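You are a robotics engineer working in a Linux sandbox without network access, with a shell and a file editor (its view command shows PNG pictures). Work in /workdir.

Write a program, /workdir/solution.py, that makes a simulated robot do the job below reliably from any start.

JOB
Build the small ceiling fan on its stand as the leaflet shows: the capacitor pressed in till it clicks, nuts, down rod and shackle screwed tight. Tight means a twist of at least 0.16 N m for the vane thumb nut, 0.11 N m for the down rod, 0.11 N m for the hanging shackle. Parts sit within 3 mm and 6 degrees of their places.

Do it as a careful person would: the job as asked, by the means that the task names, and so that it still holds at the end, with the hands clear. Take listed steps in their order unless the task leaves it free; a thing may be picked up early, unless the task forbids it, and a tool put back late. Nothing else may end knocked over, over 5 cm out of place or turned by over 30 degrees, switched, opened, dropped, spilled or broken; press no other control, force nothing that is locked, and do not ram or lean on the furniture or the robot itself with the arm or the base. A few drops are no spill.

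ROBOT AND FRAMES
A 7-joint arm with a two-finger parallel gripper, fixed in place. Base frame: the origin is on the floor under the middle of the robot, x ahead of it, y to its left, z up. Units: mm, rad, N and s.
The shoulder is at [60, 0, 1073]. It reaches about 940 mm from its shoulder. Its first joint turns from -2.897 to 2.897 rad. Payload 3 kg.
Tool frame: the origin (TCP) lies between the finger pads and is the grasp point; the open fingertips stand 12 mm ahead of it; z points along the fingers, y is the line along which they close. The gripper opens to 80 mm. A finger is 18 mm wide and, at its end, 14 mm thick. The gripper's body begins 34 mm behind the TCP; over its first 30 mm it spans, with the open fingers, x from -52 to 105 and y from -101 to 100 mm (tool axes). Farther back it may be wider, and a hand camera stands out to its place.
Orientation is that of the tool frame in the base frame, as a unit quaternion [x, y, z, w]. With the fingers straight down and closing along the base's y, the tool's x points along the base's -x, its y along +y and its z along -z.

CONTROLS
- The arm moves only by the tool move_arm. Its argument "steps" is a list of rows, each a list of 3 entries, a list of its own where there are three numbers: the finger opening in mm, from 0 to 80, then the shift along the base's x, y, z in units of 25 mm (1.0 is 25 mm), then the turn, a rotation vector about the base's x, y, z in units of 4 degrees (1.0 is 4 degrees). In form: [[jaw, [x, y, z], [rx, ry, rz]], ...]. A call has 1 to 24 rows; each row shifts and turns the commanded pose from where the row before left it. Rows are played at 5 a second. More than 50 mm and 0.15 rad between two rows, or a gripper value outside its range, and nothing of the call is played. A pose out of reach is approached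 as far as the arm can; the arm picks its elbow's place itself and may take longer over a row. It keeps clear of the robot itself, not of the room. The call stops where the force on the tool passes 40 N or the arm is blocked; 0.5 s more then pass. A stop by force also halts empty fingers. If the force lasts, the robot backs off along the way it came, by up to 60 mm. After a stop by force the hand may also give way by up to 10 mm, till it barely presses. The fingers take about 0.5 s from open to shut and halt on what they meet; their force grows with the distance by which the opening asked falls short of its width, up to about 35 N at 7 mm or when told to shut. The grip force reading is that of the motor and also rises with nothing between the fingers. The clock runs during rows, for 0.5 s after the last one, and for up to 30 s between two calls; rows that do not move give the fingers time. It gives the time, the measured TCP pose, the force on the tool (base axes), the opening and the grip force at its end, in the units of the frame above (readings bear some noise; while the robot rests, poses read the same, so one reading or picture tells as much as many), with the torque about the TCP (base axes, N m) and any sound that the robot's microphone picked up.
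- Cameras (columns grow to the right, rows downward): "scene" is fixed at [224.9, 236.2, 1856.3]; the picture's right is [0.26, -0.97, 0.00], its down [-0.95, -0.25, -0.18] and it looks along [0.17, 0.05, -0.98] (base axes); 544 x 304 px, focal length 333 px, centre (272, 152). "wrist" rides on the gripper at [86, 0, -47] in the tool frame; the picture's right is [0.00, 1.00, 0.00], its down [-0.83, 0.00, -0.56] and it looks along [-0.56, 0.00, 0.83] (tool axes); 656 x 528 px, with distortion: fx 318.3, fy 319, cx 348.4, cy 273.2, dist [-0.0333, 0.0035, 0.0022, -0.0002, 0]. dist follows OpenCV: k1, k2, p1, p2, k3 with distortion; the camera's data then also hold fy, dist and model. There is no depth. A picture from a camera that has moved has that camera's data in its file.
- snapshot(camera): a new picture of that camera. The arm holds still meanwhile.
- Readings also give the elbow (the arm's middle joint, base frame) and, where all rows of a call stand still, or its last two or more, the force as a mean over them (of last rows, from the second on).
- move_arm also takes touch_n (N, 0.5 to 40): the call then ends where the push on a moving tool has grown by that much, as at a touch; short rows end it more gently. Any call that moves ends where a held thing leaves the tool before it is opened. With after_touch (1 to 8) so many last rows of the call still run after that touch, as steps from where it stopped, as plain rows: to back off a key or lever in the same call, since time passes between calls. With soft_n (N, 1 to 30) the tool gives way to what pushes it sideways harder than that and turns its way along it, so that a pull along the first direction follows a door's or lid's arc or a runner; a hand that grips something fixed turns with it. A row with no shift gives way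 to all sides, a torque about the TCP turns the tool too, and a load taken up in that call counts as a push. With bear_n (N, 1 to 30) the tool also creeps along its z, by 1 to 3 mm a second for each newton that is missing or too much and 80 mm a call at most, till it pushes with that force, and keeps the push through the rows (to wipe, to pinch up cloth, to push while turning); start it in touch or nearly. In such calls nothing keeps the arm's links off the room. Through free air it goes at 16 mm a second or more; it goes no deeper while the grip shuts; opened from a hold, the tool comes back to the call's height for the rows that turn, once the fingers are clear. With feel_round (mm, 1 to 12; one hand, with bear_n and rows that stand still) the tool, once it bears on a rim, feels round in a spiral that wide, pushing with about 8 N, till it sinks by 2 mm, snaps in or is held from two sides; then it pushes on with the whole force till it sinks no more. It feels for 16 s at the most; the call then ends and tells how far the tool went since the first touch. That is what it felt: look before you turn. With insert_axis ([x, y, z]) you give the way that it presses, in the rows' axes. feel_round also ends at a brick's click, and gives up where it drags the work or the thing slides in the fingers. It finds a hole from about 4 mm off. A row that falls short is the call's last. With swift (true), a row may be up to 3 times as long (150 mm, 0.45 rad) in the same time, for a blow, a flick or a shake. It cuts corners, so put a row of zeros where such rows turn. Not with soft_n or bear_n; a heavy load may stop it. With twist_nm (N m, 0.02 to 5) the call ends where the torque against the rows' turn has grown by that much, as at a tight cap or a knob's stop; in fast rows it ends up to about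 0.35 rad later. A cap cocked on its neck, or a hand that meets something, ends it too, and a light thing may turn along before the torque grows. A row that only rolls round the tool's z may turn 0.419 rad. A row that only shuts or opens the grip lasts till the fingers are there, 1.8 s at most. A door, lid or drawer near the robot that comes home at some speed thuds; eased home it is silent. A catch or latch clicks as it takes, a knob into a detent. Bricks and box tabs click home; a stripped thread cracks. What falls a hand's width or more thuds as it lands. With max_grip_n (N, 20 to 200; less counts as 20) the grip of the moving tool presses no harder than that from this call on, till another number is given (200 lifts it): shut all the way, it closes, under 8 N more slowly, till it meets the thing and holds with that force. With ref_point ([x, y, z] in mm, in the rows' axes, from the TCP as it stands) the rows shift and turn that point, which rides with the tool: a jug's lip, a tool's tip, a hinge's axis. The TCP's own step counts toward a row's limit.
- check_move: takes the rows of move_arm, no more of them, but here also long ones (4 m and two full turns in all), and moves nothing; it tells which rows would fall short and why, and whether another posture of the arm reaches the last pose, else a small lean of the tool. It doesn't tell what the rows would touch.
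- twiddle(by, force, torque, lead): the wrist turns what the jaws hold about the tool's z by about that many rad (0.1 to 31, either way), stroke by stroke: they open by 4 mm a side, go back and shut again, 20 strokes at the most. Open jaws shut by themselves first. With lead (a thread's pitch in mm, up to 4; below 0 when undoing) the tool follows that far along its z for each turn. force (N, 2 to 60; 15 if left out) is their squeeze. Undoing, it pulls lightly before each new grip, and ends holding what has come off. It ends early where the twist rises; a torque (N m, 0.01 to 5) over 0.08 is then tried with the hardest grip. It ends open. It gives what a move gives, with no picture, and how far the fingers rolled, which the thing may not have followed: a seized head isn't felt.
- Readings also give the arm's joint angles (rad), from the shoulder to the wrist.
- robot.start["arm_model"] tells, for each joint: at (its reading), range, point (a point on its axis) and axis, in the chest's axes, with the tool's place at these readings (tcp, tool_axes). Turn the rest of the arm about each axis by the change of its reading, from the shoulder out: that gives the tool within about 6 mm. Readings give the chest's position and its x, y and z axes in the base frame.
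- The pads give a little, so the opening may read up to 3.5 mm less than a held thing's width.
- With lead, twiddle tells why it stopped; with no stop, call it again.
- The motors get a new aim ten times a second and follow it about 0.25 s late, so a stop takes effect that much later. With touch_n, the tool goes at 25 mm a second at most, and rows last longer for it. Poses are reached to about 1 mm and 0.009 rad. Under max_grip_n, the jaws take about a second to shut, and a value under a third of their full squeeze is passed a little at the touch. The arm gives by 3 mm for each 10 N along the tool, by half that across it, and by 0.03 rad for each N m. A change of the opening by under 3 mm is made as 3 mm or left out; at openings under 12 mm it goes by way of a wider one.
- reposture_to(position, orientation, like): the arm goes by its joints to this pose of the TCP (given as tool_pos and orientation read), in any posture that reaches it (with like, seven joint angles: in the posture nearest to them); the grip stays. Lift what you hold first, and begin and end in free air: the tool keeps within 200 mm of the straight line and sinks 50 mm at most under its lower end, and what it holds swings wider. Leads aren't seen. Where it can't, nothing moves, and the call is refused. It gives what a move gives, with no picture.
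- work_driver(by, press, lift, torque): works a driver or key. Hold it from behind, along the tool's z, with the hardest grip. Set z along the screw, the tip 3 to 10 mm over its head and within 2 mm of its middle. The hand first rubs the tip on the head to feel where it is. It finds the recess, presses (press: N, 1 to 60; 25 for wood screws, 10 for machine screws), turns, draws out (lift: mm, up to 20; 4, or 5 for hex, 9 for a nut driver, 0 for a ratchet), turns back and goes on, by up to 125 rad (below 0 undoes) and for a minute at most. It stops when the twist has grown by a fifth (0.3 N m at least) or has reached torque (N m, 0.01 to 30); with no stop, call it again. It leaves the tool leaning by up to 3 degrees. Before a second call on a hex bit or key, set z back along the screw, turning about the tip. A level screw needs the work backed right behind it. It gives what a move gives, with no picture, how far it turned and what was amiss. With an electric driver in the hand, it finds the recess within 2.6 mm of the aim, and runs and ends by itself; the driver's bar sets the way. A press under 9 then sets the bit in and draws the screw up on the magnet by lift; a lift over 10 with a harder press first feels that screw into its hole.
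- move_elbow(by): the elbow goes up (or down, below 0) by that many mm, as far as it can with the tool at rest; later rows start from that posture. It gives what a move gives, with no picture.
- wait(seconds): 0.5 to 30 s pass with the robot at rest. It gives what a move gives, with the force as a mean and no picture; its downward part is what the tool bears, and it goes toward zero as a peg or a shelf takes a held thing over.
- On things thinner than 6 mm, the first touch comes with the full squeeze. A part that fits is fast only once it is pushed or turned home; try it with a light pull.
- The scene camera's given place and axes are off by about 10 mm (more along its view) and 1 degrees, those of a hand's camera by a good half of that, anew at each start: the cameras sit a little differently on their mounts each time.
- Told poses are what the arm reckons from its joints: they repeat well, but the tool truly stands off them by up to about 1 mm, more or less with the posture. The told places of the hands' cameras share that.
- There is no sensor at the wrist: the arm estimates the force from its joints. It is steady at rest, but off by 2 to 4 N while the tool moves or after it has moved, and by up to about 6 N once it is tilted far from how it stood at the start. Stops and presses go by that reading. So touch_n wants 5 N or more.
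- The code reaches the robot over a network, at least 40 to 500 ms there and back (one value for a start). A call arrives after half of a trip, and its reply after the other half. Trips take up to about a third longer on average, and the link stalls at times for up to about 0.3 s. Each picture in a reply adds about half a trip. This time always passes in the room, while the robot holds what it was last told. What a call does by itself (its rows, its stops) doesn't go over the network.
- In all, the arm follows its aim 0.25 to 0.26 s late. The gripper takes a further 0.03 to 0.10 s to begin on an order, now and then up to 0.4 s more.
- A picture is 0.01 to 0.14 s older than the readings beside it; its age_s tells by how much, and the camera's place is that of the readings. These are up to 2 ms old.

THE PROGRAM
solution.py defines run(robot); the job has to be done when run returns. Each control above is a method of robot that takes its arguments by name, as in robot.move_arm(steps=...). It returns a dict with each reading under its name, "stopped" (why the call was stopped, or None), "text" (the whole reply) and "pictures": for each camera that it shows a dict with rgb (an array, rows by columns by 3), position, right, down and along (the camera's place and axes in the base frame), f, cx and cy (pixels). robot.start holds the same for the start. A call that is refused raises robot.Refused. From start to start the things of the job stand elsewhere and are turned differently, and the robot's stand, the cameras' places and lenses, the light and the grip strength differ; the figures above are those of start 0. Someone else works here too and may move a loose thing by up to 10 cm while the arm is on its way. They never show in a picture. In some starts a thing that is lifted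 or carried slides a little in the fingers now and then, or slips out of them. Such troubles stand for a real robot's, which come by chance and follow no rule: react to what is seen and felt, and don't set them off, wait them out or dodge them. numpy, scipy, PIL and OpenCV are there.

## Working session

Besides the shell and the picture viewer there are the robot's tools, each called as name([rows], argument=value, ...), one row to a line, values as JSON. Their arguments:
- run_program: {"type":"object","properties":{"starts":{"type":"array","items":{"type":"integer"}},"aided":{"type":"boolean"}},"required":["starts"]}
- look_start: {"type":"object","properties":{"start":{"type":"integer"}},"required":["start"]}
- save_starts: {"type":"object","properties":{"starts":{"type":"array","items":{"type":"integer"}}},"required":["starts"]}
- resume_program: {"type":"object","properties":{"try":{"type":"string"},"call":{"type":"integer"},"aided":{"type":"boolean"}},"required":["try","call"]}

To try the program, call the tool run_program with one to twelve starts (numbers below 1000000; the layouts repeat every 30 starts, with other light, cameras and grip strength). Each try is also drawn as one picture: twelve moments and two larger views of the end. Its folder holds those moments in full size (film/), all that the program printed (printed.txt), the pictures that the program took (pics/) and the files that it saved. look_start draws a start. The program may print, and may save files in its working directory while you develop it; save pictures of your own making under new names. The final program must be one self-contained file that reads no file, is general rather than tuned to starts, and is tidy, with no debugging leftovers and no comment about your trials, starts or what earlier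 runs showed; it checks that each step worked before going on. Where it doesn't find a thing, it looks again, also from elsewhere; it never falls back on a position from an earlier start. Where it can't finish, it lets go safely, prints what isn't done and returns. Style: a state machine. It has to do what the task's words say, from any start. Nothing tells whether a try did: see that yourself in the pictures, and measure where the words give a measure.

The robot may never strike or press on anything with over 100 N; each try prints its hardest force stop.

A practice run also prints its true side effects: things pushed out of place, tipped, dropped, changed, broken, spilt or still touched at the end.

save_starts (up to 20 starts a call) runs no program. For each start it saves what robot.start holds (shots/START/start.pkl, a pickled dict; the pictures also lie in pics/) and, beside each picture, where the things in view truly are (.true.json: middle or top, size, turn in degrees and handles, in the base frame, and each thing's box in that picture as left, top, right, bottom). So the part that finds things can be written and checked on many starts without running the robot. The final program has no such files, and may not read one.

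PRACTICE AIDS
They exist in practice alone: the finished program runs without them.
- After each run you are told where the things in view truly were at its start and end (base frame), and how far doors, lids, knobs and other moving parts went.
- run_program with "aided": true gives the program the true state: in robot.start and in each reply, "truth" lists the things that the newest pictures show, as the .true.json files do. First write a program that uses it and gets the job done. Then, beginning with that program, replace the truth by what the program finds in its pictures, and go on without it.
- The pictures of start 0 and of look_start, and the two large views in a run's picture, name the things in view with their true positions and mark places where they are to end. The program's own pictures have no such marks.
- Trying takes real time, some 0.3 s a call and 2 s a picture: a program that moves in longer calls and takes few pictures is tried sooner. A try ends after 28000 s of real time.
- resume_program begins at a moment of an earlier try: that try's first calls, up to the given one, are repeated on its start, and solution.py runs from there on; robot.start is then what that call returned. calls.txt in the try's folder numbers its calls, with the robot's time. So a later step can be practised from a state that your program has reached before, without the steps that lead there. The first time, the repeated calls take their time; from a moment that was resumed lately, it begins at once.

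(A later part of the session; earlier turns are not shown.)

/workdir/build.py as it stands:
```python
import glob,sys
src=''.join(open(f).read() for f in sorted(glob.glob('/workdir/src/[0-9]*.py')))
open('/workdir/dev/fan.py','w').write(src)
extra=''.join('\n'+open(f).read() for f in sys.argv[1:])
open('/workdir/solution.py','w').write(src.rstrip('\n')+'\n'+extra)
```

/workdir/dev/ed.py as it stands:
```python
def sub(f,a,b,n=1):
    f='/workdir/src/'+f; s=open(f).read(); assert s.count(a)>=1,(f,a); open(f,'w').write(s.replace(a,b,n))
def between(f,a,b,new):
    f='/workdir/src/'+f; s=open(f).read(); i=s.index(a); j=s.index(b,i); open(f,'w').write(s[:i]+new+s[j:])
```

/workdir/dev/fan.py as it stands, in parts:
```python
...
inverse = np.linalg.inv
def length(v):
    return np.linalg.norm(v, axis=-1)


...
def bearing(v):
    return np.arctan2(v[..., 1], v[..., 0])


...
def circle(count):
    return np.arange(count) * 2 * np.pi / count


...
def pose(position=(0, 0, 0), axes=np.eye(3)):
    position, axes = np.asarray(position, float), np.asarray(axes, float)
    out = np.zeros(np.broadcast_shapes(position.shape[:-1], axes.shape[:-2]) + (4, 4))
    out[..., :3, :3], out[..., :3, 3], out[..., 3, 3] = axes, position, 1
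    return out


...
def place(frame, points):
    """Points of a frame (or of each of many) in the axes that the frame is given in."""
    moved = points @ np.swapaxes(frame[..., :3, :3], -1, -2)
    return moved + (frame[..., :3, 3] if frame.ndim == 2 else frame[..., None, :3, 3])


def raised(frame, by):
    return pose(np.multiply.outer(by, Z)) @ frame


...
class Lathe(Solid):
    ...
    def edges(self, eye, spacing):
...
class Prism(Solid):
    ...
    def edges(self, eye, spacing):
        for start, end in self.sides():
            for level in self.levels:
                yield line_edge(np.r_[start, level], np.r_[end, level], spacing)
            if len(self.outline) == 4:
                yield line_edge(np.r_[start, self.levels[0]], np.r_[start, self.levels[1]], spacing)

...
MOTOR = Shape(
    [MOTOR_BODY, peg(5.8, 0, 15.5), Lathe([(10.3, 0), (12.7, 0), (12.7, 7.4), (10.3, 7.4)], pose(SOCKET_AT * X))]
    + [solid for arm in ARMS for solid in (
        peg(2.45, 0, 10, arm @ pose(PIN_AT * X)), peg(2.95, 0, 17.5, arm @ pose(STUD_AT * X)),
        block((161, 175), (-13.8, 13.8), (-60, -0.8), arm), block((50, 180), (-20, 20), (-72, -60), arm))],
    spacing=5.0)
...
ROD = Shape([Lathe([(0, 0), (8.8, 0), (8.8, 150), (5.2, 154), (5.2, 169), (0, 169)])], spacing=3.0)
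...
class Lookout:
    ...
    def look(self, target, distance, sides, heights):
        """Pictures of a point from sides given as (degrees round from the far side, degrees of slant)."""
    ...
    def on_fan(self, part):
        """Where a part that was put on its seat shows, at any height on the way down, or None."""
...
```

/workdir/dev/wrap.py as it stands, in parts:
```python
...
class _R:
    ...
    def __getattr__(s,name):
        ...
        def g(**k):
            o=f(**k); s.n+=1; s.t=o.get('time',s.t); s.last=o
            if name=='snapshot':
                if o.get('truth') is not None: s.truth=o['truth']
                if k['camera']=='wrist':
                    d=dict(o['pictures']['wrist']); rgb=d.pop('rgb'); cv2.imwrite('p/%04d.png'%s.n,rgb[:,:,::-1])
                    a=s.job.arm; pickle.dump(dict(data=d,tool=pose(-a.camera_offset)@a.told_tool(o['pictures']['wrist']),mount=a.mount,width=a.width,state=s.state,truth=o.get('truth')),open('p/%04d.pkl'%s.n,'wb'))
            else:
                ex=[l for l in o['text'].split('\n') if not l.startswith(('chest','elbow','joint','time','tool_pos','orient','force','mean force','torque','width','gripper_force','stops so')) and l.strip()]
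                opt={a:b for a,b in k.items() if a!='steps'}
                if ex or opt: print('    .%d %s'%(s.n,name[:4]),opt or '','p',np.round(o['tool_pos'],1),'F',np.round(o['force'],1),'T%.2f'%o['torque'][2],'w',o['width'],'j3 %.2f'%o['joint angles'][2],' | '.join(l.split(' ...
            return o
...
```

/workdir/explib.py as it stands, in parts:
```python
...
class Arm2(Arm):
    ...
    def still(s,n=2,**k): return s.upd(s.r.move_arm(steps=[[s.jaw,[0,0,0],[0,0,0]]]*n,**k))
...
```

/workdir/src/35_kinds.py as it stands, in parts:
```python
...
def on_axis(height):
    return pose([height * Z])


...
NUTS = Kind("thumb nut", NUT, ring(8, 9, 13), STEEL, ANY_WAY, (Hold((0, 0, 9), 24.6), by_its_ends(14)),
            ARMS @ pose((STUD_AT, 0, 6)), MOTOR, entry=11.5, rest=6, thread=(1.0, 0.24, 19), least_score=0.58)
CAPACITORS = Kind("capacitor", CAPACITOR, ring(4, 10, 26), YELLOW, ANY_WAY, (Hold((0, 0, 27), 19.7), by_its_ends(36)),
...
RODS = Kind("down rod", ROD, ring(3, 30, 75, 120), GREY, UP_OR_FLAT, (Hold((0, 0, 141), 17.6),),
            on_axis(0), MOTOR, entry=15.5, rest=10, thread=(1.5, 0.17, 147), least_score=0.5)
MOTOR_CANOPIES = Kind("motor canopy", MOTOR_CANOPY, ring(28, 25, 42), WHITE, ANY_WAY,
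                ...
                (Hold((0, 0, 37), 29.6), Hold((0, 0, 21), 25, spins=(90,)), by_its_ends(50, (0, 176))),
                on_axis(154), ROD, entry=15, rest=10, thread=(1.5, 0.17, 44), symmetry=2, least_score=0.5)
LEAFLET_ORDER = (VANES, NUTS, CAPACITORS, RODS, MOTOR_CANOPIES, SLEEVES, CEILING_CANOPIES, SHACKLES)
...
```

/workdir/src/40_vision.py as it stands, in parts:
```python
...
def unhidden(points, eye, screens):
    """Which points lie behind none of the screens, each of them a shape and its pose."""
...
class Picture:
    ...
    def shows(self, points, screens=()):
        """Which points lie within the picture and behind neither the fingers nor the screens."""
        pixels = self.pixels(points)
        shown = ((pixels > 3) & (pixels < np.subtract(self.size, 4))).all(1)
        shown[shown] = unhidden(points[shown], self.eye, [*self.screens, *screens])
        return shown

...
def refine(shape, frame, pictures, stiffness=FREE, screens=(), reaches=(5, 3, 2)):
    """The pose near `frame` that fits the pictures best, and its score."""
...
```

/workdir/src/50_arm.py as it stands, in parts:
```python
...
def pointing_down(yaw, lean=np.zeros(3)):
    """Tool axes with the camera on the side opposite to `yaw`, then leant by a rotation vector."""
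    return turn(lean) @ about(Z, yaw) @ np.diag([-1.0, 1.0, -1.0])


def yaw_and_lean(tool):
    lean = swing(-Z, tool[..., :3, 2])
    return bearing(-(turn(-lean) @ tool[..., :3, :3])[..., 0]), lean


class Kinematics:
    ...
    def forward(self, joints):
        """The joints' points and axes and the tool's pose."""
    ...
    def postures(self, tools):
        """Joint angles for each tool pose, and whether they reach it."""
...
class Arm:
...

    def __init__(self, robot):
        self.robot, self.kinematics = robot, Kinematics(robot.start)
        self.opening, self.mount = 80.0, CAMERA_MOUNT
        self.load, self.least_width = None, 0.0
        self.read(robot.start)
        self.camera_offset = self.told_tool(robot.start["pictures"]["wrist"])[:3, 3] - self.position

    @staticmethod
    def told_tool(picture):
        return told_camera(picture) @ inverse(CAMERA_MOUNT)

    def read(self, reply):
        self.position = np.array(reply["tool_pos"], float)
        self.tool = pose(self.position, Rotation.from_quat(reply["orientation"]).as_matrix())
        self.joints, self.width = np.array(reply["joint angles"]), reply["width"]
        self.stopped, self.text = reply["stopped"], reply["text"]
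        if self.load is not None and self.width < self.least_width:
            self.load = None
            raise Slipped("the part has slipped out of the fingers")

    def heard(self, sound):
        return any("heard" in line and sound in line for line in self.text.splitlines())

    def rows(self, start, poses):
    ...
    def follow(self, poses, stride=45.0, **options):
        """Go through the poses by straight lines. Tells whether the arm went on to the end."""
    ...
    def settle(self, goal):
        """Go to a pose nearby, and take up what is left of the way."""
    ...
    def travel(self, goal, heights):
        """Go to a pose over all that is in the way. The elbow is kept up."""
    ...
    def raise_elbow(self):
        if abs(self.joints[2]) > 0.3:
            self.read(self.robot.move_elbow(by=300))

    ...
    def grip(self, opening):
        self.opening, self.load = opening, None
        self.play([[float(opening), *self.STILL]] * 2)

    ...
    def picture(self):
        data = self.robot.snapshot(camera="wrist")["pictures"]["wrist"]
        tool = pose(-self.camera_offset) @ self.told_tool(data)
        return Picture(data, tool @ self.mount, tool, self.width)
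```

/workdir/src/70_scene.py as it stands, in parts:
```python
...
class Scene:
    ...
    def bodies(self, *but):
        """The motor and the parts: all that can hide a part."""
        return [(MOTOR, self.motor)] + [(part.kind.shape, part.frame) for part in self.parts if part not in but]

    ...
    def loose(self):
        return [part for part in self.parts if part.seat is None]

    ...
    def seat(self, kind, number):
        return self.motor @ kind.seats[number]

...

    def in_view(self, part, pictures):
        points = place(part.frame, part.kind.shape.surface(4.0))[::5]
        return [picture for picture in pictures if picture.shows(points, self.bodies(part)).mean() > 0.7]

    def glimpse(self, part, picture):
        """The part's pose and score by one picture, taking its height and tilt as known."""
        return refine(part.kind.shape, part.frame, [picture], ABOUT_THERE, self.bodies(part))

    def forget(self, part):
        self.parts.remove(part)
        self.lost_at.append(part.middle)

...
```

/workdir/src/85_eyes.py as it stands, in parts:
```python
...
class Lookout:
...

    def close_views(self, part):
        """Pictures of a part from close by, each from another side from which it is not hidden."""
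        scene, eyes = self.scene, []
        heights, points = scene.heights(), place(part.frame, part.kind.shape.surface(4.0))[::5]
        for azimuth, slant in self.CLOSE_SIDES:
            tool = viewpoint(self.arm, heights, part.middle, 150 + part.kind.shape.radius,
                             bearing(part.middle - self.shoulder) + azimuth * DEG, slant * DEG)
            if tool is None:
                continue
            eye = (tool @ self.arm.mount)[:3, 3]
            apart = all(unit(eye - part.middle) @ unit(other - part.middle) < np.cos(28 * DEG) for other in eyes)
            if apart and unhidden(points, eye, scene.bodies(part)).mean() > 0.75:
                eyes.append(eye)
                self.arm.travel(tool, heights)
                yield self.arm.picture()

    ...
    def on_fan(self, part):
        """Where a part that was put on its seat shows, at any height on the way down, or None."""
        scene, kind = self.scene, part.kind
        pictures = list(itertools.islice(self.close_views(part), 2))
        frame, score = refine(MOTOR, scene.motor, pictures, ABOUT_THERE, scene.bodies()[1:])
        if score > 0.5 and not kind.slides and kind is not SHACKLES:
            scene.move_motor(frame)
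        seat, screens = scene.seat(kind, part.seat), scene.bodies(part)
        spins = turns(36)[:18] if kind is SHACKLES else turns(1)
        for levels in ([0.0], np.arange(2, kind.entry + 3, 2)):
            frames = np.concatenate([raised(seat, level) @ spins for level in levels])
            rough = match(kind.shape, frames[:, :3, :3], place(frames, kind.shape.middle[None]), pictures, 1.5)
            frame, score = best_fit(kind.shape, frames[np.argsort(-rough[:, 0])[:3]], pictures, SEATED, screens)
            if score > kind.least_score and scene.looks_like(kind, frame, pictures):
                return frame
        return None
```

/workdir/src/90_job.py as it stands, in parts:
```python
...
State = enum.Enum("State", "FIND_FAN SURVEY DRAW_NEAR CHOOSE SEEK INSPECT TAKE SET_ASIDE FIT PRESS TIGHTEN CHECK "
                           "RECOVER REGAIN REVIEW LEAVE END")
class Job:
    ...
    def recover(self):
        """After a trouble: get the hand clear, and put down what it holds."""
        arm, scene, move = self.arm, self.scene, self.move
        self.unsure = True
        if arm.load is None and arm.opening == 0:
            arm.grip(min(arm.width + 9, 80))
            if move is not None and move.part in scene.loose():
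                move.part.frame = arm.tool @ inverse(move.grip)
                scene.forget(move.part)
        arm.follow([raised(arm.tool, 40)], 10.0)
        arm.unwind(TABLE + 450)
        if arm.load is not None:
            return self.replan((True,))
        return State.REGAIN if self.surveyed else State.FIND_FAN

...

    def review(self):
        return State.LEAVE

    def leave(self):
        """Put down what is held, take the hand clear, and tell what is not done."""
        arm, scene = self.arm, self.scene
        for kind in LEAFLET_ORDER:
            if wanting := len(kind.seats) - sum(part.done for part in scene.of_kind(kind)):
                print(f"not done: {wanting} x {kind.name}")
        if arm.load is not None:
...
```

```bash
cd /workdir; grep -v "move {'touch_n': 8}\|seen take\|seen check" runs/018_start27/log.txt | cut -c1-200 | head -120
```

```text
RESUMED /workdir/runs/017_start27/s/0246_check.pkl check
246 t=0 cpu=1 CHECK thumb nut [535. 522. 831.] t0
    .247 move {'by': 300} p [534.  522.5 862.3] F [ 1.2 -1.6  1.7] T0.17 w 35.9 j3 0.05 out of reach, approached as far as the arm can: row 1
    on fan [ 0.06  0.1  -0.29] tilt 0.2
251 t=930 cpu=3 INSPECT capacitor [609.  77. 758.] t90
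    .256 move {'by': 300} p [613.7  82.  862.3] F [-0.2  0.9  3.1] T0.12 w 35.9 j3 -0.39 out of reach, approached as far as the arm can: row 1
    .258 move {'by': 300} p [613.7  82.  862.3] F [-0.2  1.   3.2] T0.11 w 35.9 j3 -0.39 out of reach, approached as far as the arm can: row 1
260 t=950 cpu=6 TAKE capacitor [609.  77. 758.] t90 H0 lean 2/2 cost 18.2 seat None let 23
269 t=965 cpu=6 SET_ASIDE capacitor [610.  77. 758.] t90
    .271 move {'touch_n': 5} p [575.1 118.  767.1] F [-0.3  0.5  3.3] T0.06 w 18.4 j3 -0.27 stopped in row 14: touch
273 t=974 cpu=7 INSPECT capacitor [581. 112. 757.] t90
    .274 move {'by': 300} p [574.6 117.4 796.9] F [ 0.6 -0.3  0.7] T-0.04 w 28.5 j3 -0.31 out of reach, approached as far as the arm can: row 1
    .278 move {'by': 300} p [578.5 110.7 862.4] F [-0.4  0.4  0.1] T0.12 w 28.5 j3 -0.31 out of reach, approached as far as the arm can: row 1
    .280 move {'by': 300} p [578.5 110.7 862.4] F [-0.4  0.4  0.1] T0.13 w 28.5 j3 -0.31 out of reach, approached as far as the arm can: row 1
283 t=992 cpu=10 TAKE capacitor [582. 113. 758.] t90 H0 lean 42/48 cost 7.9 seat None let 70
292 t=1008 cpu=10 SET_ASIDE capacitor [582. 113. 758.] t90
    .295 move {'by': 300} p [567.1 368.4 860. ] F [-1.2 -1.7  1. ] T-0.14 w 18.8 j3 0.46 out of reach, approached as far as the arm can: row 1
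    .296 move {'touch_n': 5} p [566.8 368.1 845.3] F [ 1.  -0.7  2.6] T0.26 w 18.8 j3 0.46 stopped in row 13: touch
298 t=1023 cpu=10 INSPECT capacitor [567. 375. 830.] t0
    .299 move {'by': 300} p [566.4 368.2 875.4] F [ 0.1 -0.7  1. ] T0.15 w 28.6 j3 0.17 out of reach, approached as far as the arm can: row 1
    .303 move {'by': 300} p [567.8 381.4 935.3] F [0.4 1.5 1.6] T0.18 w 28.6 j3 -0.33 out of reach, approached as far as the arm can: row 1
    .305 move {'by': 300} p [567.8 381.4 935.3] F [0.4 1.6 1.6] T0.18 w 28.6 j3 -0.33 out of reach, approached as far as the arm can: row 1
307 t=1041 cpu=12 TAKE capacitor [566. 375. 830.] t0 H0 lean 4/4 cost 0.0 seat 0 let 84
316 t=1054 cpu=12 FIT capacitor [566. 375. 830.] t0
    grip: part moved in hand [-0.27 -0.08 -0.38] [-0.  -0.7 -0. ] score 0.69
    seen fit [-0.05  0.42 -0.  ] [-0.   0.   0.1] score 0.68
    .323 move {'touch_n': 24} p [569.2 465.  844.6] F [-3.2 -6.8 20.4] T0.08 w 18.9 j3 -0.02 heard: snap
325 t=1067 cpu=12 CHECK capacitor [569. 465. 830.] t0
    .327 move {'by': 300} p [567.7 462.7 935.9] F [0.  1.5 1.9] T0.07 w 28.9 j3 -0.36 out of reach, approached as far as the arm can: row 1
    .329 move {'by': 300} p [567.7 462.7 936. ] F [0.  1.5 1.9] T0.07 w 28.9 j3 -0.36 out of reach, approached as far as the arm can: row 1
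    on fan [-0.   -0.16 -1.44] tilt 1.1
331 t=1079 cpu=13 INSPECT down rod [800. 125. 832.] t0
    .335 move {'by': 300} p [784.7 158.1 991.3] F [ 1.3 -0.6  1. ] T-0.08 w 28.9 j3 -0.33 out of reach, approached as far as the arm can: row 1
    .337 move {'by': 300} p [784.6 158.3 991.3] F [ 1.4 -0.5  1. ] T-0.09 w 28.9 j3 -0.33 out of reach, approached as far as the arm can: row 1
339 t=1098 cpu=15 TAKE down rod [800. 125. 832.] t0 H0 lean 4/4 cost 0.0 seat 0 let 0
348 t=1110 cpu=15 FIT down rod [799. 125. 832.] t0
    grip: part moved in hand [-0.23  0.23 -0.33] [ 0.2 -0.2 -0. ] score 0.63
    seen fit [ 0.12 -0.06  0.  ] [ 0. -0. -0.] score 0.82
    .355 move {'touch_n': 6} p [550.8 446.6 970.1] F [ 0.  -0.5  2.1] T0.15 w 17.2 j3 0.26 stopped in row 8: touch
357 t=1124 cpu=15 TIGHTEN down rod [551. 447. 908.] t0
    .364 twid {'by': 31, 'lead': 1.5, 'torque': 0.17} p [550.6 448.7 965.9] F [-0.3  1.9  2.6] T0.12 w 28.5 j3 -0.02 fingers rolled: 18.326 | strokes: 7
    .365 twid {'by': 31, 'lead': 1.5, 'torque': 0.17} p [551.3 447.8 961.6] F [-1.7  1.4  2. ] T0.18 w 28.5 j3 -0.00 fingers rolled: 18.85 | strokes: 7
    .366 twid {'by': 31, 'lead': 1.5, 'torque': 0.17} p [551.  447.7 961.9] F [-0.1  1.9  0.7] T-0.01 w 28.5 j3 0.42 fingers rolled: 0.192 | strokes: 2 | stopped: TIGHT
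367 t=1280 cpu=16 CHECK down rod [551. 447. 908.] t0
    .368 move {'by': 300} p [550.8 448.1 986.4] F [ 0.7  0.3 -0.4] T-0.02 w 28.5 j3 0.43 out of reach, approached as far as the arm can: row 1
    .373 move {'by': 300} p [ 561.2  413.8 1066.6] F [2.  1.  2.3] T0.14 w 28.5 j3 0.43 out of reach, approached as far as the arm can: row 1
    on fan [ 0.54  0.03 -0.17] tilt 0.2
374 t=1294 cpu=17 INSPECT motor canopy [732. 271. 780.] t9
    .375 move {'by': 300} p [ 561.2  413.8 1066.7] F [2.  1.1 2.4] T0.13 w 28.5 j3 0.43 out of reach, approached as far as the arm can: row 1
    .381 move {'by': 300} p [738.  250.3 914.6] F [-0.2  1.   2.5] T-0.05 w 28.5 j3 0.33 out of reach, approached as far as the arm can: row 1
382 t=1310 cpu=19 TAKE motor canopy [732. 271. 780.] t9 H0 lean 5/4 cost 3.2 seat 0 let 0
    .383 move {'by': 300} p [738.  250.3 914.5] F [-0.2  1.   2.5] T-0.06 w 28.5 j3 0.33 out of reach, approached as far as the arm can: row 1
392 t=1324 cpu=19 FIT motor canopy [732. 271. 780.] t9
    .394 move {'by': 300} p [ 550.3  447.4 1006.9] F [-1.2  0.8  0.8] T0.00 w 30.9 j3 0.42 out of reach, approached as far as the arm can: row 1
    grip: part moved in hand [-0.31 -0.12 -0.07] [ 0.1 -0.8 -0. ] score 0.72
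    seen fit [ 0.29  0.14 -0.  ] [ 0. -0. -0.] score 0.61
    .399 move {'touch_n': 10} p [551.1 447.9 950.3] F [-0.7  0.6  1.8] T0.13 w 30.9 j3 0.40 
401 t=1338 cpu=19 CHECK motor canopy [551. 448. 916.] t0
    .402 move {'by': 300} p [550.4 447.3 980.4] F [ 0.4 -0.1  1.2] T0.08 w 40.9 j3 0.41 out of reach, approached as far as the arm can: row 1
    .407 move {'by': 300} p [ 557.5  429.7 1051.6] F [-1.7  1.6  2. ] T0.01 w 40.9 j3 0.43 out of reach, approached as far as the arm can: row 1
    on fan [ 0.06 -0.66 -0.79] tilt 0.1
408 t=1351 cpu=20 INSPECT sleeve [635. 155. 763.] t180
    .409 move {'by': 300} p [ 557.5  429.7 1051.6] F [-1.6  1.5  2. ] T0.02 w 40.9 j3 0.43 out of reach, approached as far as the arm can: row 1
    .416 move {'by': 300} p [634.4 152.5 868.5] F [2.  1.2 1.1] T0.08 w 40.9 j3 0.40 out of reach, approached as far as the arm can: row 1
417 t=1368 cpu=22 TAKE sleeve [635. 155. 763.] t180 H0 lean 8/8 cost 2.8 seat 0 let 0
    .418 move {'by': 300} p [634.4 152.5 868.5] F [1.9 1.3 1.1] T0.08 w 40.9 j3 0.40 out of reach, approached as far as the arm can: row 1
427 t=1382 cpu=22 FIT sleeve [635. 155. 763.] t0
    .429 move {'by': 300} p [ 550.6  449.1 1021. ] F [1.  0.9 0.7] T0.02 w 27.0 j3 0.44 out of reach, approached as far as the arm can: row 1
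    grip: part moved in hand [-0.13 -0.09 -0.12] [0.  0.2 0. ] score 0.80
    seen fit [-0.07 -0.31  0.  ] [-0. -0. -0.] score 0.64
    .435 move {'touch_n': 10} p [551.  447.9 950.7] F [-0.1  0.4  1.1] T0.10 w 27.0 j3 0.42 
437 t=1398 cpu=22 CHECK sleeve [551. 447. 936.] t0
    .438 move {'by': 300} p [551.2 447.3 980.8] F [ 0.5 -0.1  1.7] T0.03 w 37.0 j3 0.07 out of reach, approached as far as the arm can: row 1
!! the sleeve does not show on its seat
440 t=1403 cpu=23 REGAIN 
449 t=1422 cpu=24 SEEK 
    .467 move {'by': 300} p [589.5 408.4 989. ] F [0.8 0.9 2.4] T-0.05 w 37.0 j3 0.35 out of reach, approached as far as the arm can: row 1
    .469 move {'by': 300} p [589.5 408.4 989. ] F [0.9 0.8 2.4] T-0.03 w 37.0 j3 0.35 out of reach, approached as far as the arm can: row 1
    .471 move {'by': 300} p [214.9 521.4 988.9] F [-0.4  1.   2.2] T0.11 w 37.0 j3 0.50 out of reach, approached as far as the arm can: row 1
    .473 move {'by': 300} p [214.8 521.4 988.9] F [-0.5  1.   2.2] T0.10 w 37.0 j3 0.50 out of reach, approached as far as the arm can: row 1
    .475 move {'by': 300} p [179.  603.  988.1] F [ 1.2 -0.3  1.9] T-0.04 w 37.0 j3 0.39 out of reach, approached as far as the arm can: row 1
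    .477 move {'by': 300} p [179. 603. 988.] F [ 1.3 -0.2  1.9] T-0.05 w 37.0 j3 0.39 out of reach, approached as far as the arm can: row 1
    .479 move {'by': 300} p [281.1 583.7 989. ] F [0.2 1.  0.3] T-0.06 w 37.0 j3 0.32 out of reach, approached as far as the arm can: row 1
    .481 move {'by': 300} p [281.1 583.7 989. ] F [0.2 1.  0.2] T-0.05 w 37.0 j3 0.32 out of reach, approached as far as the arm can: row 1
    .484 move {'by': 300} p [282.8 560.1 988.7] F [-1.   1.9  1.9] T-0.03 w 37.0 j3 0.67 out of reach, approached as far as the arm can: row 1
    .486 move {'by': 300} p [282.8 560.1 988.7] F [-1.   1.8  1.9] T-0.01 w 37.0 j3 0.67 out of reach, approached as far as the arm can: row 1
!! no sleeve can be taken
    .498 move {'by': 300} p [435.3 344.5 991.6] F [2.2 1.7 0.7] T0.17 w 37.0 j3 0.42 out of reach, approached as far as the arm can: row 1
499 t=1535 cpu=39 SEEK 
    .500 move {'by': 300} p [435.3 344.5 991.7] F [2.  1.7 0.7] T0.16 w 37.0 j3 0.42 out of reach, approached as far as the arm can: row 1
    .502 move {'by': 300} p [410.  304.1 988.6] F [1.6 0.8 0.8] T-0.13 w 37.0 j3 0.38 out of reach, approached as far as the arm can: row 1
    .504 move {'by': 300} p [410.  304.1 988.6] F [1.6 0.8 0.7] T-0.13 w 37.0 j3 0.38 out of reach, approached as far as the arm can: row 1
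    .506 move {'by': 300} p [419.3 392.2 988.8] F [0.2 0.2 0.4] T-0.01 w 37.0 j3 0.45 out of reach, approached as far as the arm can: row 1
    .508 move {'by': 300} p [419.3 392.2 988.7] F [0.2 0.1 0.5] T-0.02 w 37.0 j3 0.45 out of reach, approached as far as the arm can: row 1
    .510 move {'by': 300} p [496.1 322.8 989.4] F [-0.6  0.   1.3] T0.06 w 37.0 j3 0.32 out of reach, approached as far as the arm can: row 1
    .512 move {'by': 300} p [496.1 322.8 989.4] F [-0.7  0.1  1.3] T0.06 w 37.0 j3 0.32 out of reach, approached as far as the arm can: row 1
    .515 move {'by': 300} p [488.4 304.3 989.7] F [0.5 1.2 1. ] T0.05 w 37.0 j3 0.44 out of reach, approached as far as the arm can: row 1
    .517 move {'by': 300} p [488.4 304.3 989.7] F [0.5 1.2 1.1] T0.05 w 37.0 j3 0.44 out of reach, approached as far as the arm can: row 1
    .519 move {'by': 300} p [511.  407.5 988. ] F [ 0.5 -0.9  1.2] T0.03 w 37.0 j3 0.35 out of reach, approached as far as the arm can: row 1
    .521 move {'by': 300} p [511.  407.5 988. ] F [ 0.5 -0.9  1.3] T0.05 w 37.0 j3 0.35 out of reach, approached as far as the arm can: row 1
    .528 move {'by': 300} p [590.3 408.8 988.5] F [-0.4  1.5  0.7] T0.11 w 37.0 j3 0.33 out of reach, approached as far as the arm can: row 1
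    .530 move {'by': 300} p [590.3 408.8 988.6] F [-0.4  1.4  0.9] T0.11 w 37.0 j3 0.33 out of reach, approached as far as the arm can: row 1
    .532 move {'by': 300} p [215.2 520.6 989. ] F [1.6 0.3 1. ] T0.03 w 37.0 j3 0.49 out of reach, approached as far as the arm can: row 1
    .534 move {'by': 300} p [215.2 520.6 989. ] F [1.5 0.2 0.9] T0.04 w 37.0 j3 0.49 out of reach, approached as far as the arm can: row 1
    .536 move {'by': 300} p [179.  603.6 987.1] F [1.1 0.  1. ] T0.08 w 37.0 j3 0.37 out of reach, approached as far as the arm can: row 1
    .538 move {'by': 300} p [179.  603.6 987.1] F [1.1 0.1 1. ] T0.08 w 37.0 j3 0.37 out of reach, approached as far as the arm can: row 1
    .540 move {'by': 300} p [280.8 583.9 989.6] F [ 0.6 -0.6  1.2] T-0.06 w 37.0 j3 0.31 out of reach, approached as far as the arm can: row 1
    .542 move {'by': 300} p [280.9 583.9 989.6] F [ 0.6 -0.6  1.3] T-0.05 w 37.0 j3 0.31 out of reach, approached as far as the arm can: row 1
    .545 move {'by': 300} p [283.2 560.8 989.6] F [0.2 1.2 0.3] T0.10 w 37.0 j3 0.66 out of reach, approached as far as the arm can: row 1
    .547 move {'by': 300} p [283.3 560.8 989.7] F [0.3 1.2 0.3] T0.08 w 37.0 j3 0.66 out of reach, approached as far as the arm can: row 1
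    .560 move {'by': 300} p [225.5 440.5 989.6] F [0.2 1.  1.8] T0.06 w 37.0 j3 0.67 out of reach, approached as far as the arm can: row 1
    .562 move {'by': 300} p [225.5 440.5 989.7] F [0.3 1.1 1.8] T0.07 w 37.0 j3 0.67 out of reach, approached as far as the arm can: row 1
    .564 move {'by': 300} p [204.2 518.  987.9] F [ 2.  -0.9  2.3] T0.02 w 37.0 j3 0.70 out of reach, approached as far as the arm can: row 1
    .566 move {'by': 300} p [204.2 518.  987.9] F [ 2.  -0.8  2.3] T0.01 w 37.0 j3 0.70 out of reach, approached as far as the arm can: row 1
    .568 move {'by': 300} p [302.8 491.6 990.2] F [0.2 0.  1.6] T0.15 w 37.0 j3 0.58 out of reach, approached as far as the arm can: row 1
    .570 move {'by': 300} p [302.8 491.6 990.3] F [0.3 0.  1.7] T0.16 w 37.0 j3 0.58 out of reach, approached as far as the arm can: row 1
    .573 move {'by': 300} p [307.3 475.7 990. ] F [-0.6  1.   2. ] T0.02 w 37.0 j3 0.77 out of reach, approached as far as the arm can: row 1
!! no sleeve can be taken
    .575 move {'by': 300} p [307.3 475.7 990. ] F [-0.5  1.1  2.1] T0.01 w 37.0 j3 0.77 out of reach, approached as far as the arm can: row 1
    .577 move {'by': 300} p [ 418.7  333.6 1003.2] F [0.8 2.8 1.8] T0.02 w 37.0 j3 0.53 out of reach, approached as far as the arm can: row 1
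```

```bash
cd /workdir; PYTHONPATH=dev python - <<'EOF'
from ed import *
sub('50_arm.py','''        if abs(self.joints[2]) > 0.3:
''','''        highest = self.kinematics.forward(self.kinematics.postures(self.tool[None])[0])[0][0, 3, 2]
        if self.elbow[2] < highest - 25:
''')
sub('50_arm.py','''        self.joints, self.width = np.array(reply["joint angles"]), reply["width"]
''','''        self.joints, self.elbow, self.width = np.array(reply["joint angles"]), reply["elbow"], reply["width"]
''')
between('70_scene.py','    def in_view(','    def glimpse(','''    @staticmethod
    def outline(part, eye):
        return place(part.frame, part.kind.shape.edges(place(inverse(part.frame), eye))[0][::3])

    def in_view(self, part, pictures):
        return [picture for picture in pictures
                if picture.shows(self.outline(part, picture.eye), self.bodies(part)).mean() > 0.7]

''')
between('85_eyes.py','    def close_views(','        for azimuth, slant in self.CLOSE','''    def close_views(self, part):
        """Pictures of a part from close by, each from another side from which it is not hidden."""
        scene, heights, eyes = self.scene, self.scene.heights(), []
''')
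sub('85_eyes.py','''        for azimuth, slant in self.CLOSE_SIDES:
''','''        for least_shown, (azimuth, slant) in itertools.product((0.75, 0.4), self.CLOSE_SIDES):
''')
sub('85_eyes.py','unhidden(points, eye, scene.bodies(part)).mean() > 0.75','unhidden(scene.outline(part, eye), eye, scene.bodies(part)).mean() > least_shown')
sub('85_eyes.py','''        pictures = list(itertools.islice(self.close_views(part), 2))
        frame, score = refine(MOTOR''','''        part.frame = pose(scene.seat(kind, part.seat)[:3, 3], part.frame[:3, :3])
        pictures = list(itertools.islice(self.close_views(part), 2))
        frame, score = refine(MOTOR''')
between('90_job.py','            if move is not None and move.part in scene.loose():','        arm.follow([raised(arm.tool, 40)]','''            if move is not None and move.part in scene.loose():
                move.part.frame = arm.tool @ inverse(move.grip)
                if move.seat is not None and length((move.part.frame - move.goal)[:2, 3]) < 10:
                    move.part.seat = move.seat
                else:
                    scene.forget(move.part)
''')
EOF
sed -i "s/                if ex or opt: print/                if name=='move_elbow': print('    .%d elbow'%s.n)\n                elif ex or opt: print/" dev/wrap.py
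python build.py dev/wrap.py; echo /workdir/runs/018_start27/s/0437_check.pkl > dev/resume.txt; sed -n '190,193p;436,439p' runs/018_start27/calls.txt; wc -l runs/018_start27/calls.txt
```

```text
190 543.7 s move_arm
191 543.8 s snapshot
192 544.8 s move_arm
193 545.6 s move_arm
436 1397.1 s move_arm
437 1398.5 s move_arm
438 1400.5 s move_elbow
439 1402.6 s move_arm
822 runs/018_start27/calls.txt
```

resume_program(try="018_start27", call=437, aided=true)

```text
start 27: the program ran to its end; ended at 1666 s after 86 calls; force stops 0; side effects: none; picture: runs/019_start27/film.png
truly, at the start (base frame, mm): fan motor middle [525.0, 424.0, 785.0], turned -47.0 degrees; fan vane middle [171.0, 638.0, 766.0], turned 45.0 degrees; fan vane middle [231.0, 578.0, 766.0], turned 45.0 degrees; fan vane middle [291.0, 518.0, 766.0], turned 45.0 degrees; motor canopy middle [732.0, 271.0, 780.0], turned -141.0 degrees; rod sleeve middle [635.0, 156.0, 763.0], turned 77.0 degrees; ceiling canopy middle [659.0, 4.0, 772.0], turned -152.0 degrees; vane thumb nut middle [560.0, 115.0, 755.0], turned -17.0 degrees; vane thumb nut middle [704.0, 173.0, 755.0], turned -59.0 degrees; vane thumb nut middle [627.0, 214.0, 755.0], turned -45.0 degrees; capacitor middle [609.0, 78.0, 758.0], turned 84.0 degrees; down rod middle [800.0, 126.0, 832.0], turned -45.0 degrees; hanging shackle middle [759.0, 51.0, 761.0], turned -95.0 degrees; parts board middle [680.0, 126.0, 750.0], turned -45.0 degrees
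truly, at the end (base frame, mm): fan motor middle [524.0, 424.0, 785.0], turned -47.0 degrees; fan vane middle [517.0, 598.0, 818.0], turned 103.0 degrees; fan vane middle [438.0, 344.0, 818.0], turned -137.0 degrees; fan vane middle [696.0, 401.0, 818.0], turned -18.0 degrees; motor canopy middle [551.0, 448.0, 846.0], turned -99.0 degrees; rod sleeve middle [551.0, 448.0, 895.0], turned 128.0 degrees; ceiling canopy middle [550.0, 449.0, 934.0], turned -122.0 degrees; vane thumb nut middle [534.0, 523.0, 825.0], turned -37.0 degrees; vane thumb nut middle [495.0, 397.0, 825.0], turned -41.0 degrees; vane thumb nut middle [623.0, 426.0, 825.0], turned -26.0 degrees; down rod middle [551.0, 448.0, 897.0], turned -11.0 degrees; hanging shackle middle [551.0, 448.0, 992.0], turned -169.0 degrees
END setbacks 2 calls 523 cpu 10 MB 192 done 12
```

```bash
cd /workdir; grep -v "seen take\|seen check" runs/019_start27/log.txt | cut -c1-200 | head -60
```

```text
RESUMED /workdir/runs/018_start27/s/0437_check.pkl check
437 t=0 cpu=1 CHECK sleeve [551. 447. 936.] t0
    on fan [ 0.48 -0.29  0.05] tilt 0.3
442 t=1410 cpu=2 INSPECT ceiling canopy [659.   3. 772.] t0
450 t=1428 cpu=5 TAKE ceiling canopy [659.   3. 772.] t0 H0 lean 8/8 cost 2.2 seat 0 let 0
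    .453 move {'touch_n': 8} p [685.7 -22.2 796.7] F [-0.3 -0.5  1.9] T0.07 w 13.0 j3 0.13 
459 t=1442 cpu=5 FIT ceiling canopy [659.   3. 772.] t0
    grip: part moved in hand [ 0.49 -0.32  0.6 ] [-0.3 -0.1 -0.6] score 0.70
    seen fit [ 0.25 -1.6  -0.  ] [ 0.  0. -0.] score 0.63
    .467 move {'touch_n': 10} p [585.8 437.  965.5] F [0.6 3.9 2.3] T-0.17 w 1.9 j3 0.39 
469 t=1459 cpu=5 CHECK ceiling canopy [551. 447. 940.] t1
    on fan [0.27 0.96 0.  ] tilt 0.3
474 t=1470 cpu=6 INSPECT shackle [759.  50. 760.] t90
480 t=1486 cpu=8 TAKE shackle [759.  51. 761.] t90 H0 lean 50/40 cost 7.2 seat 0 let 0
    .484 move {'touch_n': 8} p [739.6  51.7 766.8] F [-0.8  0.2  1. ] T0.18 w 38.9 j3 -0.06 
490 t=1505 cpu=9 FIT shackle [758.  51. 761.] t90
    grip: part moved in hand [ 0.6  -0.08  0.9 ] [-0.1 -1.   0.1] score 0.77
    seen fit [-0.16  0.32  0.  ] [-0. -0. -0.] score 0.47
    .498 move {'touch_n': 6} p [ 551.6  441.9 1026.4] F [ 1.5 -1.   2.6] T0.37 w 29.5 j3 0.75 stopped in row 5: touch
!! the shackle did not go on
    grip: part moved in hand [0.02 0.02 0.  ] [ 0.  -0.4  0.1] score 0.78
    seen fit [-0.18  0.43  0.  ] [-0. -0. -0.] score 0.48
    .506 move {'touch_n': 6} p [ 551.9  442.8 1019.5] F [1.3 0.2 2.4] T0.08 w 29.5 j3 0.75 stopped in row 9: touch
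508 t=1532 cpu=9 TIGHTEN shackle [551. 449. 999.] t0
    .510 move {'touch_n': 8} p [ 550.2  449.1 1017.9] F [1.2 0.3 2.7] T0.13 w 38.5 j3 0.50 
    .515 twid {'by': 31, 'lead': 1.5, 'torque': 0.17} p [ 551.   448.3 1012.8] F [-0.4  0.9  2.4] T-0.03 w 45.8 j3 0.06 fingers rolled: 18.5 | strokes: 7
    .516 twid {'by': 31, 'lead': 1.5, 'torque': 0.17} p [ 550.8  448.6 1011.2] F [-0.6  1.2  1.4] T0.01 w 45.8 j3 0.45 fingers rolled: 6.353 | strokes: 5 | stopped: TIGHT
517 t=1649 cpu=9 CHECK shackle [551. 449. 999.] t0
    on fan [-0.02  0.31  1.08] tilt 0.3
522 t=1661 cpu=10 REVIEW 
522 t=1661 cpu=10 LEAVE 
END setbacks 2 calls 523 cpu 10 MB 192 done 12
```

```bash
cd /workdir; cat > dev/hook.py <<'EOF'
def experiment(state):
    arm,S=job.arm,job.scene; part=job.move.part
    def truth():
        o=R.snapshot(camera='wrist'); return [(t['name'][:9],t['centre'],t['yaw']) for t in o['truth'] if t['name'] in('hanging shackle','down rod','fan motor')]
    f=job.lookout.on_fan(part); part.frame=f; print(truth())
    yaws=bearing(f[:3,0])+circle(2); arm.opening=40.
    T=pose(f[:3,3]+44*Z,pointing_down(yaws)); q=arm.kinematics.postures(T)[0]; tool=T[q[:,6].argmin()]; print(q)
    arm.travel(raised(tool,25),S.heights()); arm.settle(tool); arm.grip(0)
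    for i in range(45):
        o=R.r.move_arm(steps=[[0,[0,0,0],[0,0,-(0.5 if i<16 else 1.0)]]]+[[0,[0,0,0],[0,0,0]]]*2); R.n+=1
        arm.read(o); print(i,'yaw %.1f'%np.degrees(yaw_and_lean(arm.tool)[0]),'T',o['torque'],'w',o['width'],[l for l in o['text'].split('\n') if 'heard' in l or 'stopped' in l], truth() if i%6==0 else '')
        if 'crack' in o['text'] or abs(o['torque'][2])>2.5: break
    print(truth()); arm.grip(45); arm.follow([raised(arm.tool,40)])
job.run=experiment
EOF
echo /workdir/runs/019_start27/s/0517_check.pkl > dev/resume.txt
```

```text
(no output)
```

resume_program(try="019_start27", call=517, aided=true)

```text
start 27: the program ran to its end; ended at 1728 s after 68 calls; force stops 0; side effects: none; picture: runs/020_start27/film.png
truly, at the start (base frame, mm): fan motor middle [525.0, 424.0, 785.0], turned -47.0 degrees; fan vane middle [171.0, 638.0, 766.0], turned 45.0 degrees; fan vane middle [231.0, 578.0, 766.0], turned 45.0 degrees; fan vane middle [291.0, 518.0, 766.0], turned 45.0 degrees; motor canopy middle [732.0, 271.0, 780.0], turned -141.0 degrees; rod sleeve middle [635.0, 156.0, 763.0], turned 77.0 degrees; ceiling canopy middle [659.0, 4.0, 772.0], turned -152.0 degrees; vane thumb nut middle [560.0, 115.0, 755.0], turned -17.0 degrees; vane thumb nut middle [704.0, 173.0, 755.0], turned -59.0 degrees; vane thumb nut middle [627.0, 214.0, 755.0], turned -45.0 degrees; capacitor middle [609.0, 78.0, 758.0], turned 84.0 degrees; down rod middle [800.0, 126.0, 832.0], turned -45.0 degrees; hanging shackle middle [759.0, 51.0, 761.0], turned -95.0 degrees; parts board middle [680.0, 126.0, 750.0], turned -45.0 degrees
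truly, at the end (base frame, mm): fan motor middle [490.0, 398.0, 785.0], turned -50.0 degrees; fan vane middle [491.0, 572.0, 818.0], turned 100.0 degrees; fan vane middle [402.0, 323.0, 818.0], turned -140.0 degrees; fan vane middle [661.0, 368.0, 818.0], turned -21.0 degrees; motor canopy middle [519.0, 421.0, 846.0], turned -101.0 degrees; ceiling canopy middle [518.0, 421.0, 934.0], turned -124.0 degrees; vane thumb nut middle [505.0, 496.0, 825.0], turned -40.0 degrees; vane thumb nut middle [460.0, 373.0, 825.0], turned -44.0 degrees; vane thumb nut middle [590.0, 396.0, 825.0], turned -29.0 degrees; down rod middle [518.0, 422.0, 897.0], turned -13.0 degrees; hanging shackle middle [518.0, 422.0, 992.0], turned -172.0 degrees; leaflet middle [746.0, 587.0, 873.0], turned -48.0 degrees
END setbacks 2 calls 585 cpu 2 MB 177 done 11
```

```bash
cd /workdir; cat runs/020_start27/log.txt | cut -c1-220
```

```text
RESUMED /workdir/runs/019_start27/s/0517_check.pkl check
    on fan [-0.04  0.16  0.75] tilt 0.3
[('fan motor', [524.0, 424.0, 785.0], -47.0), ('down rod', [551.0, 448.0, 897.0], -11.0), ('hanging s', [551.0, 448.0, 992.0], -169.0)]
[[ 0.74  0.4   0.    1.67  0.    1.07 -1.02]
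 [ 0.74  0.4   0.    1.67  0.    1.07  2.08]]
0 yaw 99.2 T [-0.26, -0.02, 0.13] w 29.5 [] [('fan motor', [524.0, 424.0, 785.0], -47.0), ('down rod', [551.0, 448.0, 897.0], -11.0), ('hanging s', [550.0, 448.0, 992.0], -171.0)]
1 yaw 98.1 T [-0.34, -0.09, 0.64] w 29.7 [] 
2 yaw 96.9 T [-0.24, -0.22, 1.08] w 29.8 [] 
3 yaw 94.9 T [-0.32, -0.1, 1.22] w 30.3 [] 
4 yaw 93.1 T [-0.15, -0.06, 1.26] w 30.9 [] 
5 yaw 91.2 T [-0.38, -0.05, 1.33] w 31.5 [] 
6 yaw 89.4 T [-0.23, -0.03, 1.36] w 32.2 [] [('fan motor', [524.0, 424.0, 785.0], -47.0), ('down rod', [551.0, 448.0, 897.0], -12.0), ('hanging s', [551.0, 448.0, 992.0], -172.0)]
7 yaw 87.4 T [-0.18, 0.0, 1.44] w 33.0 [] 
8 yaw 85.5 T [-0.33, -0.12, 1.58] w 33.8 [] 
9 yaw 83.0 T [-0.08, 0.05, 1.23] w 34.6 [] 
10 yaw 81.1 T [-0.15, 0.12, 1.21] w 35.2 [] 
11 yaw 79.0 T [0.09, -0.1, 1.25] w 35.9 [] 
12 yaw 76.9 T [-0.14, -0.04, 1.19] w 36.4 [] [('fan motor', [524.0, 424.0, 785.0], -47.0), ('down rod', [551.0, 448.0, 897.0], -12.0), ('hanging s', [551.0, 448.0, 992.0], -172.0)]
13 yaw 75.2 T [-0.08, -0.12, 1.21] w 36.8 [] 
14 yaw 73.1 T [0.0, -0.16, 1.09] w 37.2 [] 
15 yaw 71.0 T [-0.13, -0.14, 1.13] w 37.4 [] 
16 yaw 66.5 T [-0.36, -0.18, 1.08] w 37.9 [] 
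17 yaw 62.3 T [-0.22, -0.28, 1.01] w 38.2 [] 
18 yaw 58.6 T [-0.29, -0.11, 0.8] w 38.4 [] [('fan motor', [526.0, 419.0, 786.0], -50.0), ('down rod', [553.0, 443.0, 898.0], -15.0), ('hanging s', [551.0, 443.0, 993.0], -175.0)]
19 yaw 53.0 T [-0.19, 0.13, 0.29] w 5.1 [] 
20 yaw 49.0 T [-0.08, 0.01, 0.27] w 5.2 [] 
21 yaw 44.9 T [-0.22, -0.11, 0.19] w 5.2 [] 
22 yaw 40.9 T [-0.06, -0.07, 0.14] w 5.2 [] 
23 yaw 36.4 T [-0.29, -0.14, 0.02] w 0.0 ['stopped in row 3: the held thing left the tool; the commanded pose is now the measured one'] 
24 yaw 32.4 T [-0.39, -0.13, 0.05] w 0.0 [] [('fan motor', [508.0, 410.0, 785.0], -50.0), ('down rod', [536.0, 433.0, 897.0], -14.0), ('hanging s', [536.0, 433.0, 992.0], -174.0)]
25 yaw 28.4 T [-0.38, -0.13, 0.12] w 0.0 [] 
26 yaw 24.2 T [-0.22, -0.16, -0.04] w 0.0 [] 
27 yaw 20.5 T [-0.13, -0.11, -0.01] w 0.0 [] 
28 yaw 16.4 T [-0.13, -0.02, 0.03] w 0.0 [] 
29 yaw 12.4 T [-0.2, 0.29, -0.11] w 0.0 [] 
30 yaw 8.6 T [-0.42, -0.07, 0.04] w 0.0 [] [('fan motor', [508.0, 410.0, 785.0], -50.0), ('down rod', [536.0, 433.0, 897.0], -14.0), ('hanging s', [536.0, 433.0, 992.0], -173.0)]
31 yaw 4.4 T [-0.33, -0.1, 0.14] w 0.0 [] 
32 yaw 0.6 T [-0.31, -0.01, 0.12] w 0.0 [] 
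33 yaw -3.4 T [-0.38, -0.21, 0.14] w 0.0 [] 
34 yaw -7.5 T [-0.46, -0.26, 0.14] w 0.0 [] 
35 yaw -11.3 T [-0.31, -0.11, 0.22] w 0.0 [] 
36 yaw -15.5 T [-0.37, -0.12, 0.2] w 0.0 [] [('fan motor', [508.0, 410.0, 785.0], -50.0), ('down rod', [535.0, 433.0, 897.0], -14.0), ('hanging s', [535.0, 433.0, 993.0], -173.0)]
37 yaw -19.5 T [-0.26, 0.0, 0.17] w 0.0 [] 
38 yaw -23.5 T [-0.13, -0.16, 0.2] w 0.0 [] 
39 yaw -27.5 T [-0.28, -0.22, 0.27] w 0.0 [] 
40 yaw -31.5 T [-0.35, -0.09, 0.24] w 0.0 [] 
41 yaw -35.6 T [-0.18, -0.18, 0.19] w 0.0 [] 
42 yaw -39.6 T [-0.22, 0.0, 0.08] w 0.0 [] [('fan motor', [507.0, 410.0, 786.0], -50.0), ('down rod', [534.0, 434.0, 898.0], -14.0), ('hanging s', [533.0, 434.0, 993.0], -173.0)]
43 yaw -43.7 T [-0.14, -0.02, 0.04] w 0.0 [] 
44 yaw -47.4 T [-0.16, 0.03, 0.11] w 0.0 [] 
[('fan motor', [507.0, 410.0, 786.0], -50.0), ('down rod', [533.0, 434.0, 898.0], -14.0), ('hanging s', [532.0, 435.0, 994.0], -173.0)]
END setbacks 2 calls 585 cpu 2 MB 177 done 11
```

```bash
cd /workdir; rm dev/hook.py; PYTHONPATH=dev python - <<'EOF'
from ed import *
sub('35_kinds.py','on_axis(154), ROD, entry=15, rest=10, thread=(1.5, 0.17, 44)','on_axis(155), ROD, entry=14, rest=8, thread=(1.5, 0.25, 44)')
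sub('35_kinds.py','thread=(1.5, 0.17, 147)','thread=(1.5, 0.22, 147)')
sub('35_kinds.py','thread=(1.0, 0.24, 19)','thread=(1.0, 0.28, 19)')
sub('90_job.py','''    def review(self):
        return State.LEAVE
''','''    def review(self):
        """See the finished fan from three sides: all that can be seen has to be in its place still."""
        scene = self.scene
        pictures = self.lookout.look(scene.motor[:3, 3] + 60 * Z, 330, [(110, 40), (180, 40), (-110, 40)], scene.heights())
        for part in scene.parts:
            scores = [scene.glimpse(part, picture)[1] for picture in scene.in_view(part, pictures)]
            part.done &= max(scores, default=1.0) > 0.6 * part.kind.least_score
        return State.LEAVE
''')
EOF
python build.py dev/wrap.py; cat > dev/sum.sh <<'EOF'
#!/bin/bash
# summary of runs with prefix $1
for d in /workdir/runs/$1_*; do echo "== $(basename $d) $(tail -1 $d/log.txt | cut -c1-100)"; grep -h "^!!\|^not done\|Error\|crack\|thud" $d/log.txt | cut -c1-130 | uniq -c | head -${2:-14}; done
EOF
chmod +x dev/sum.sh
```

```text
(no output)
```

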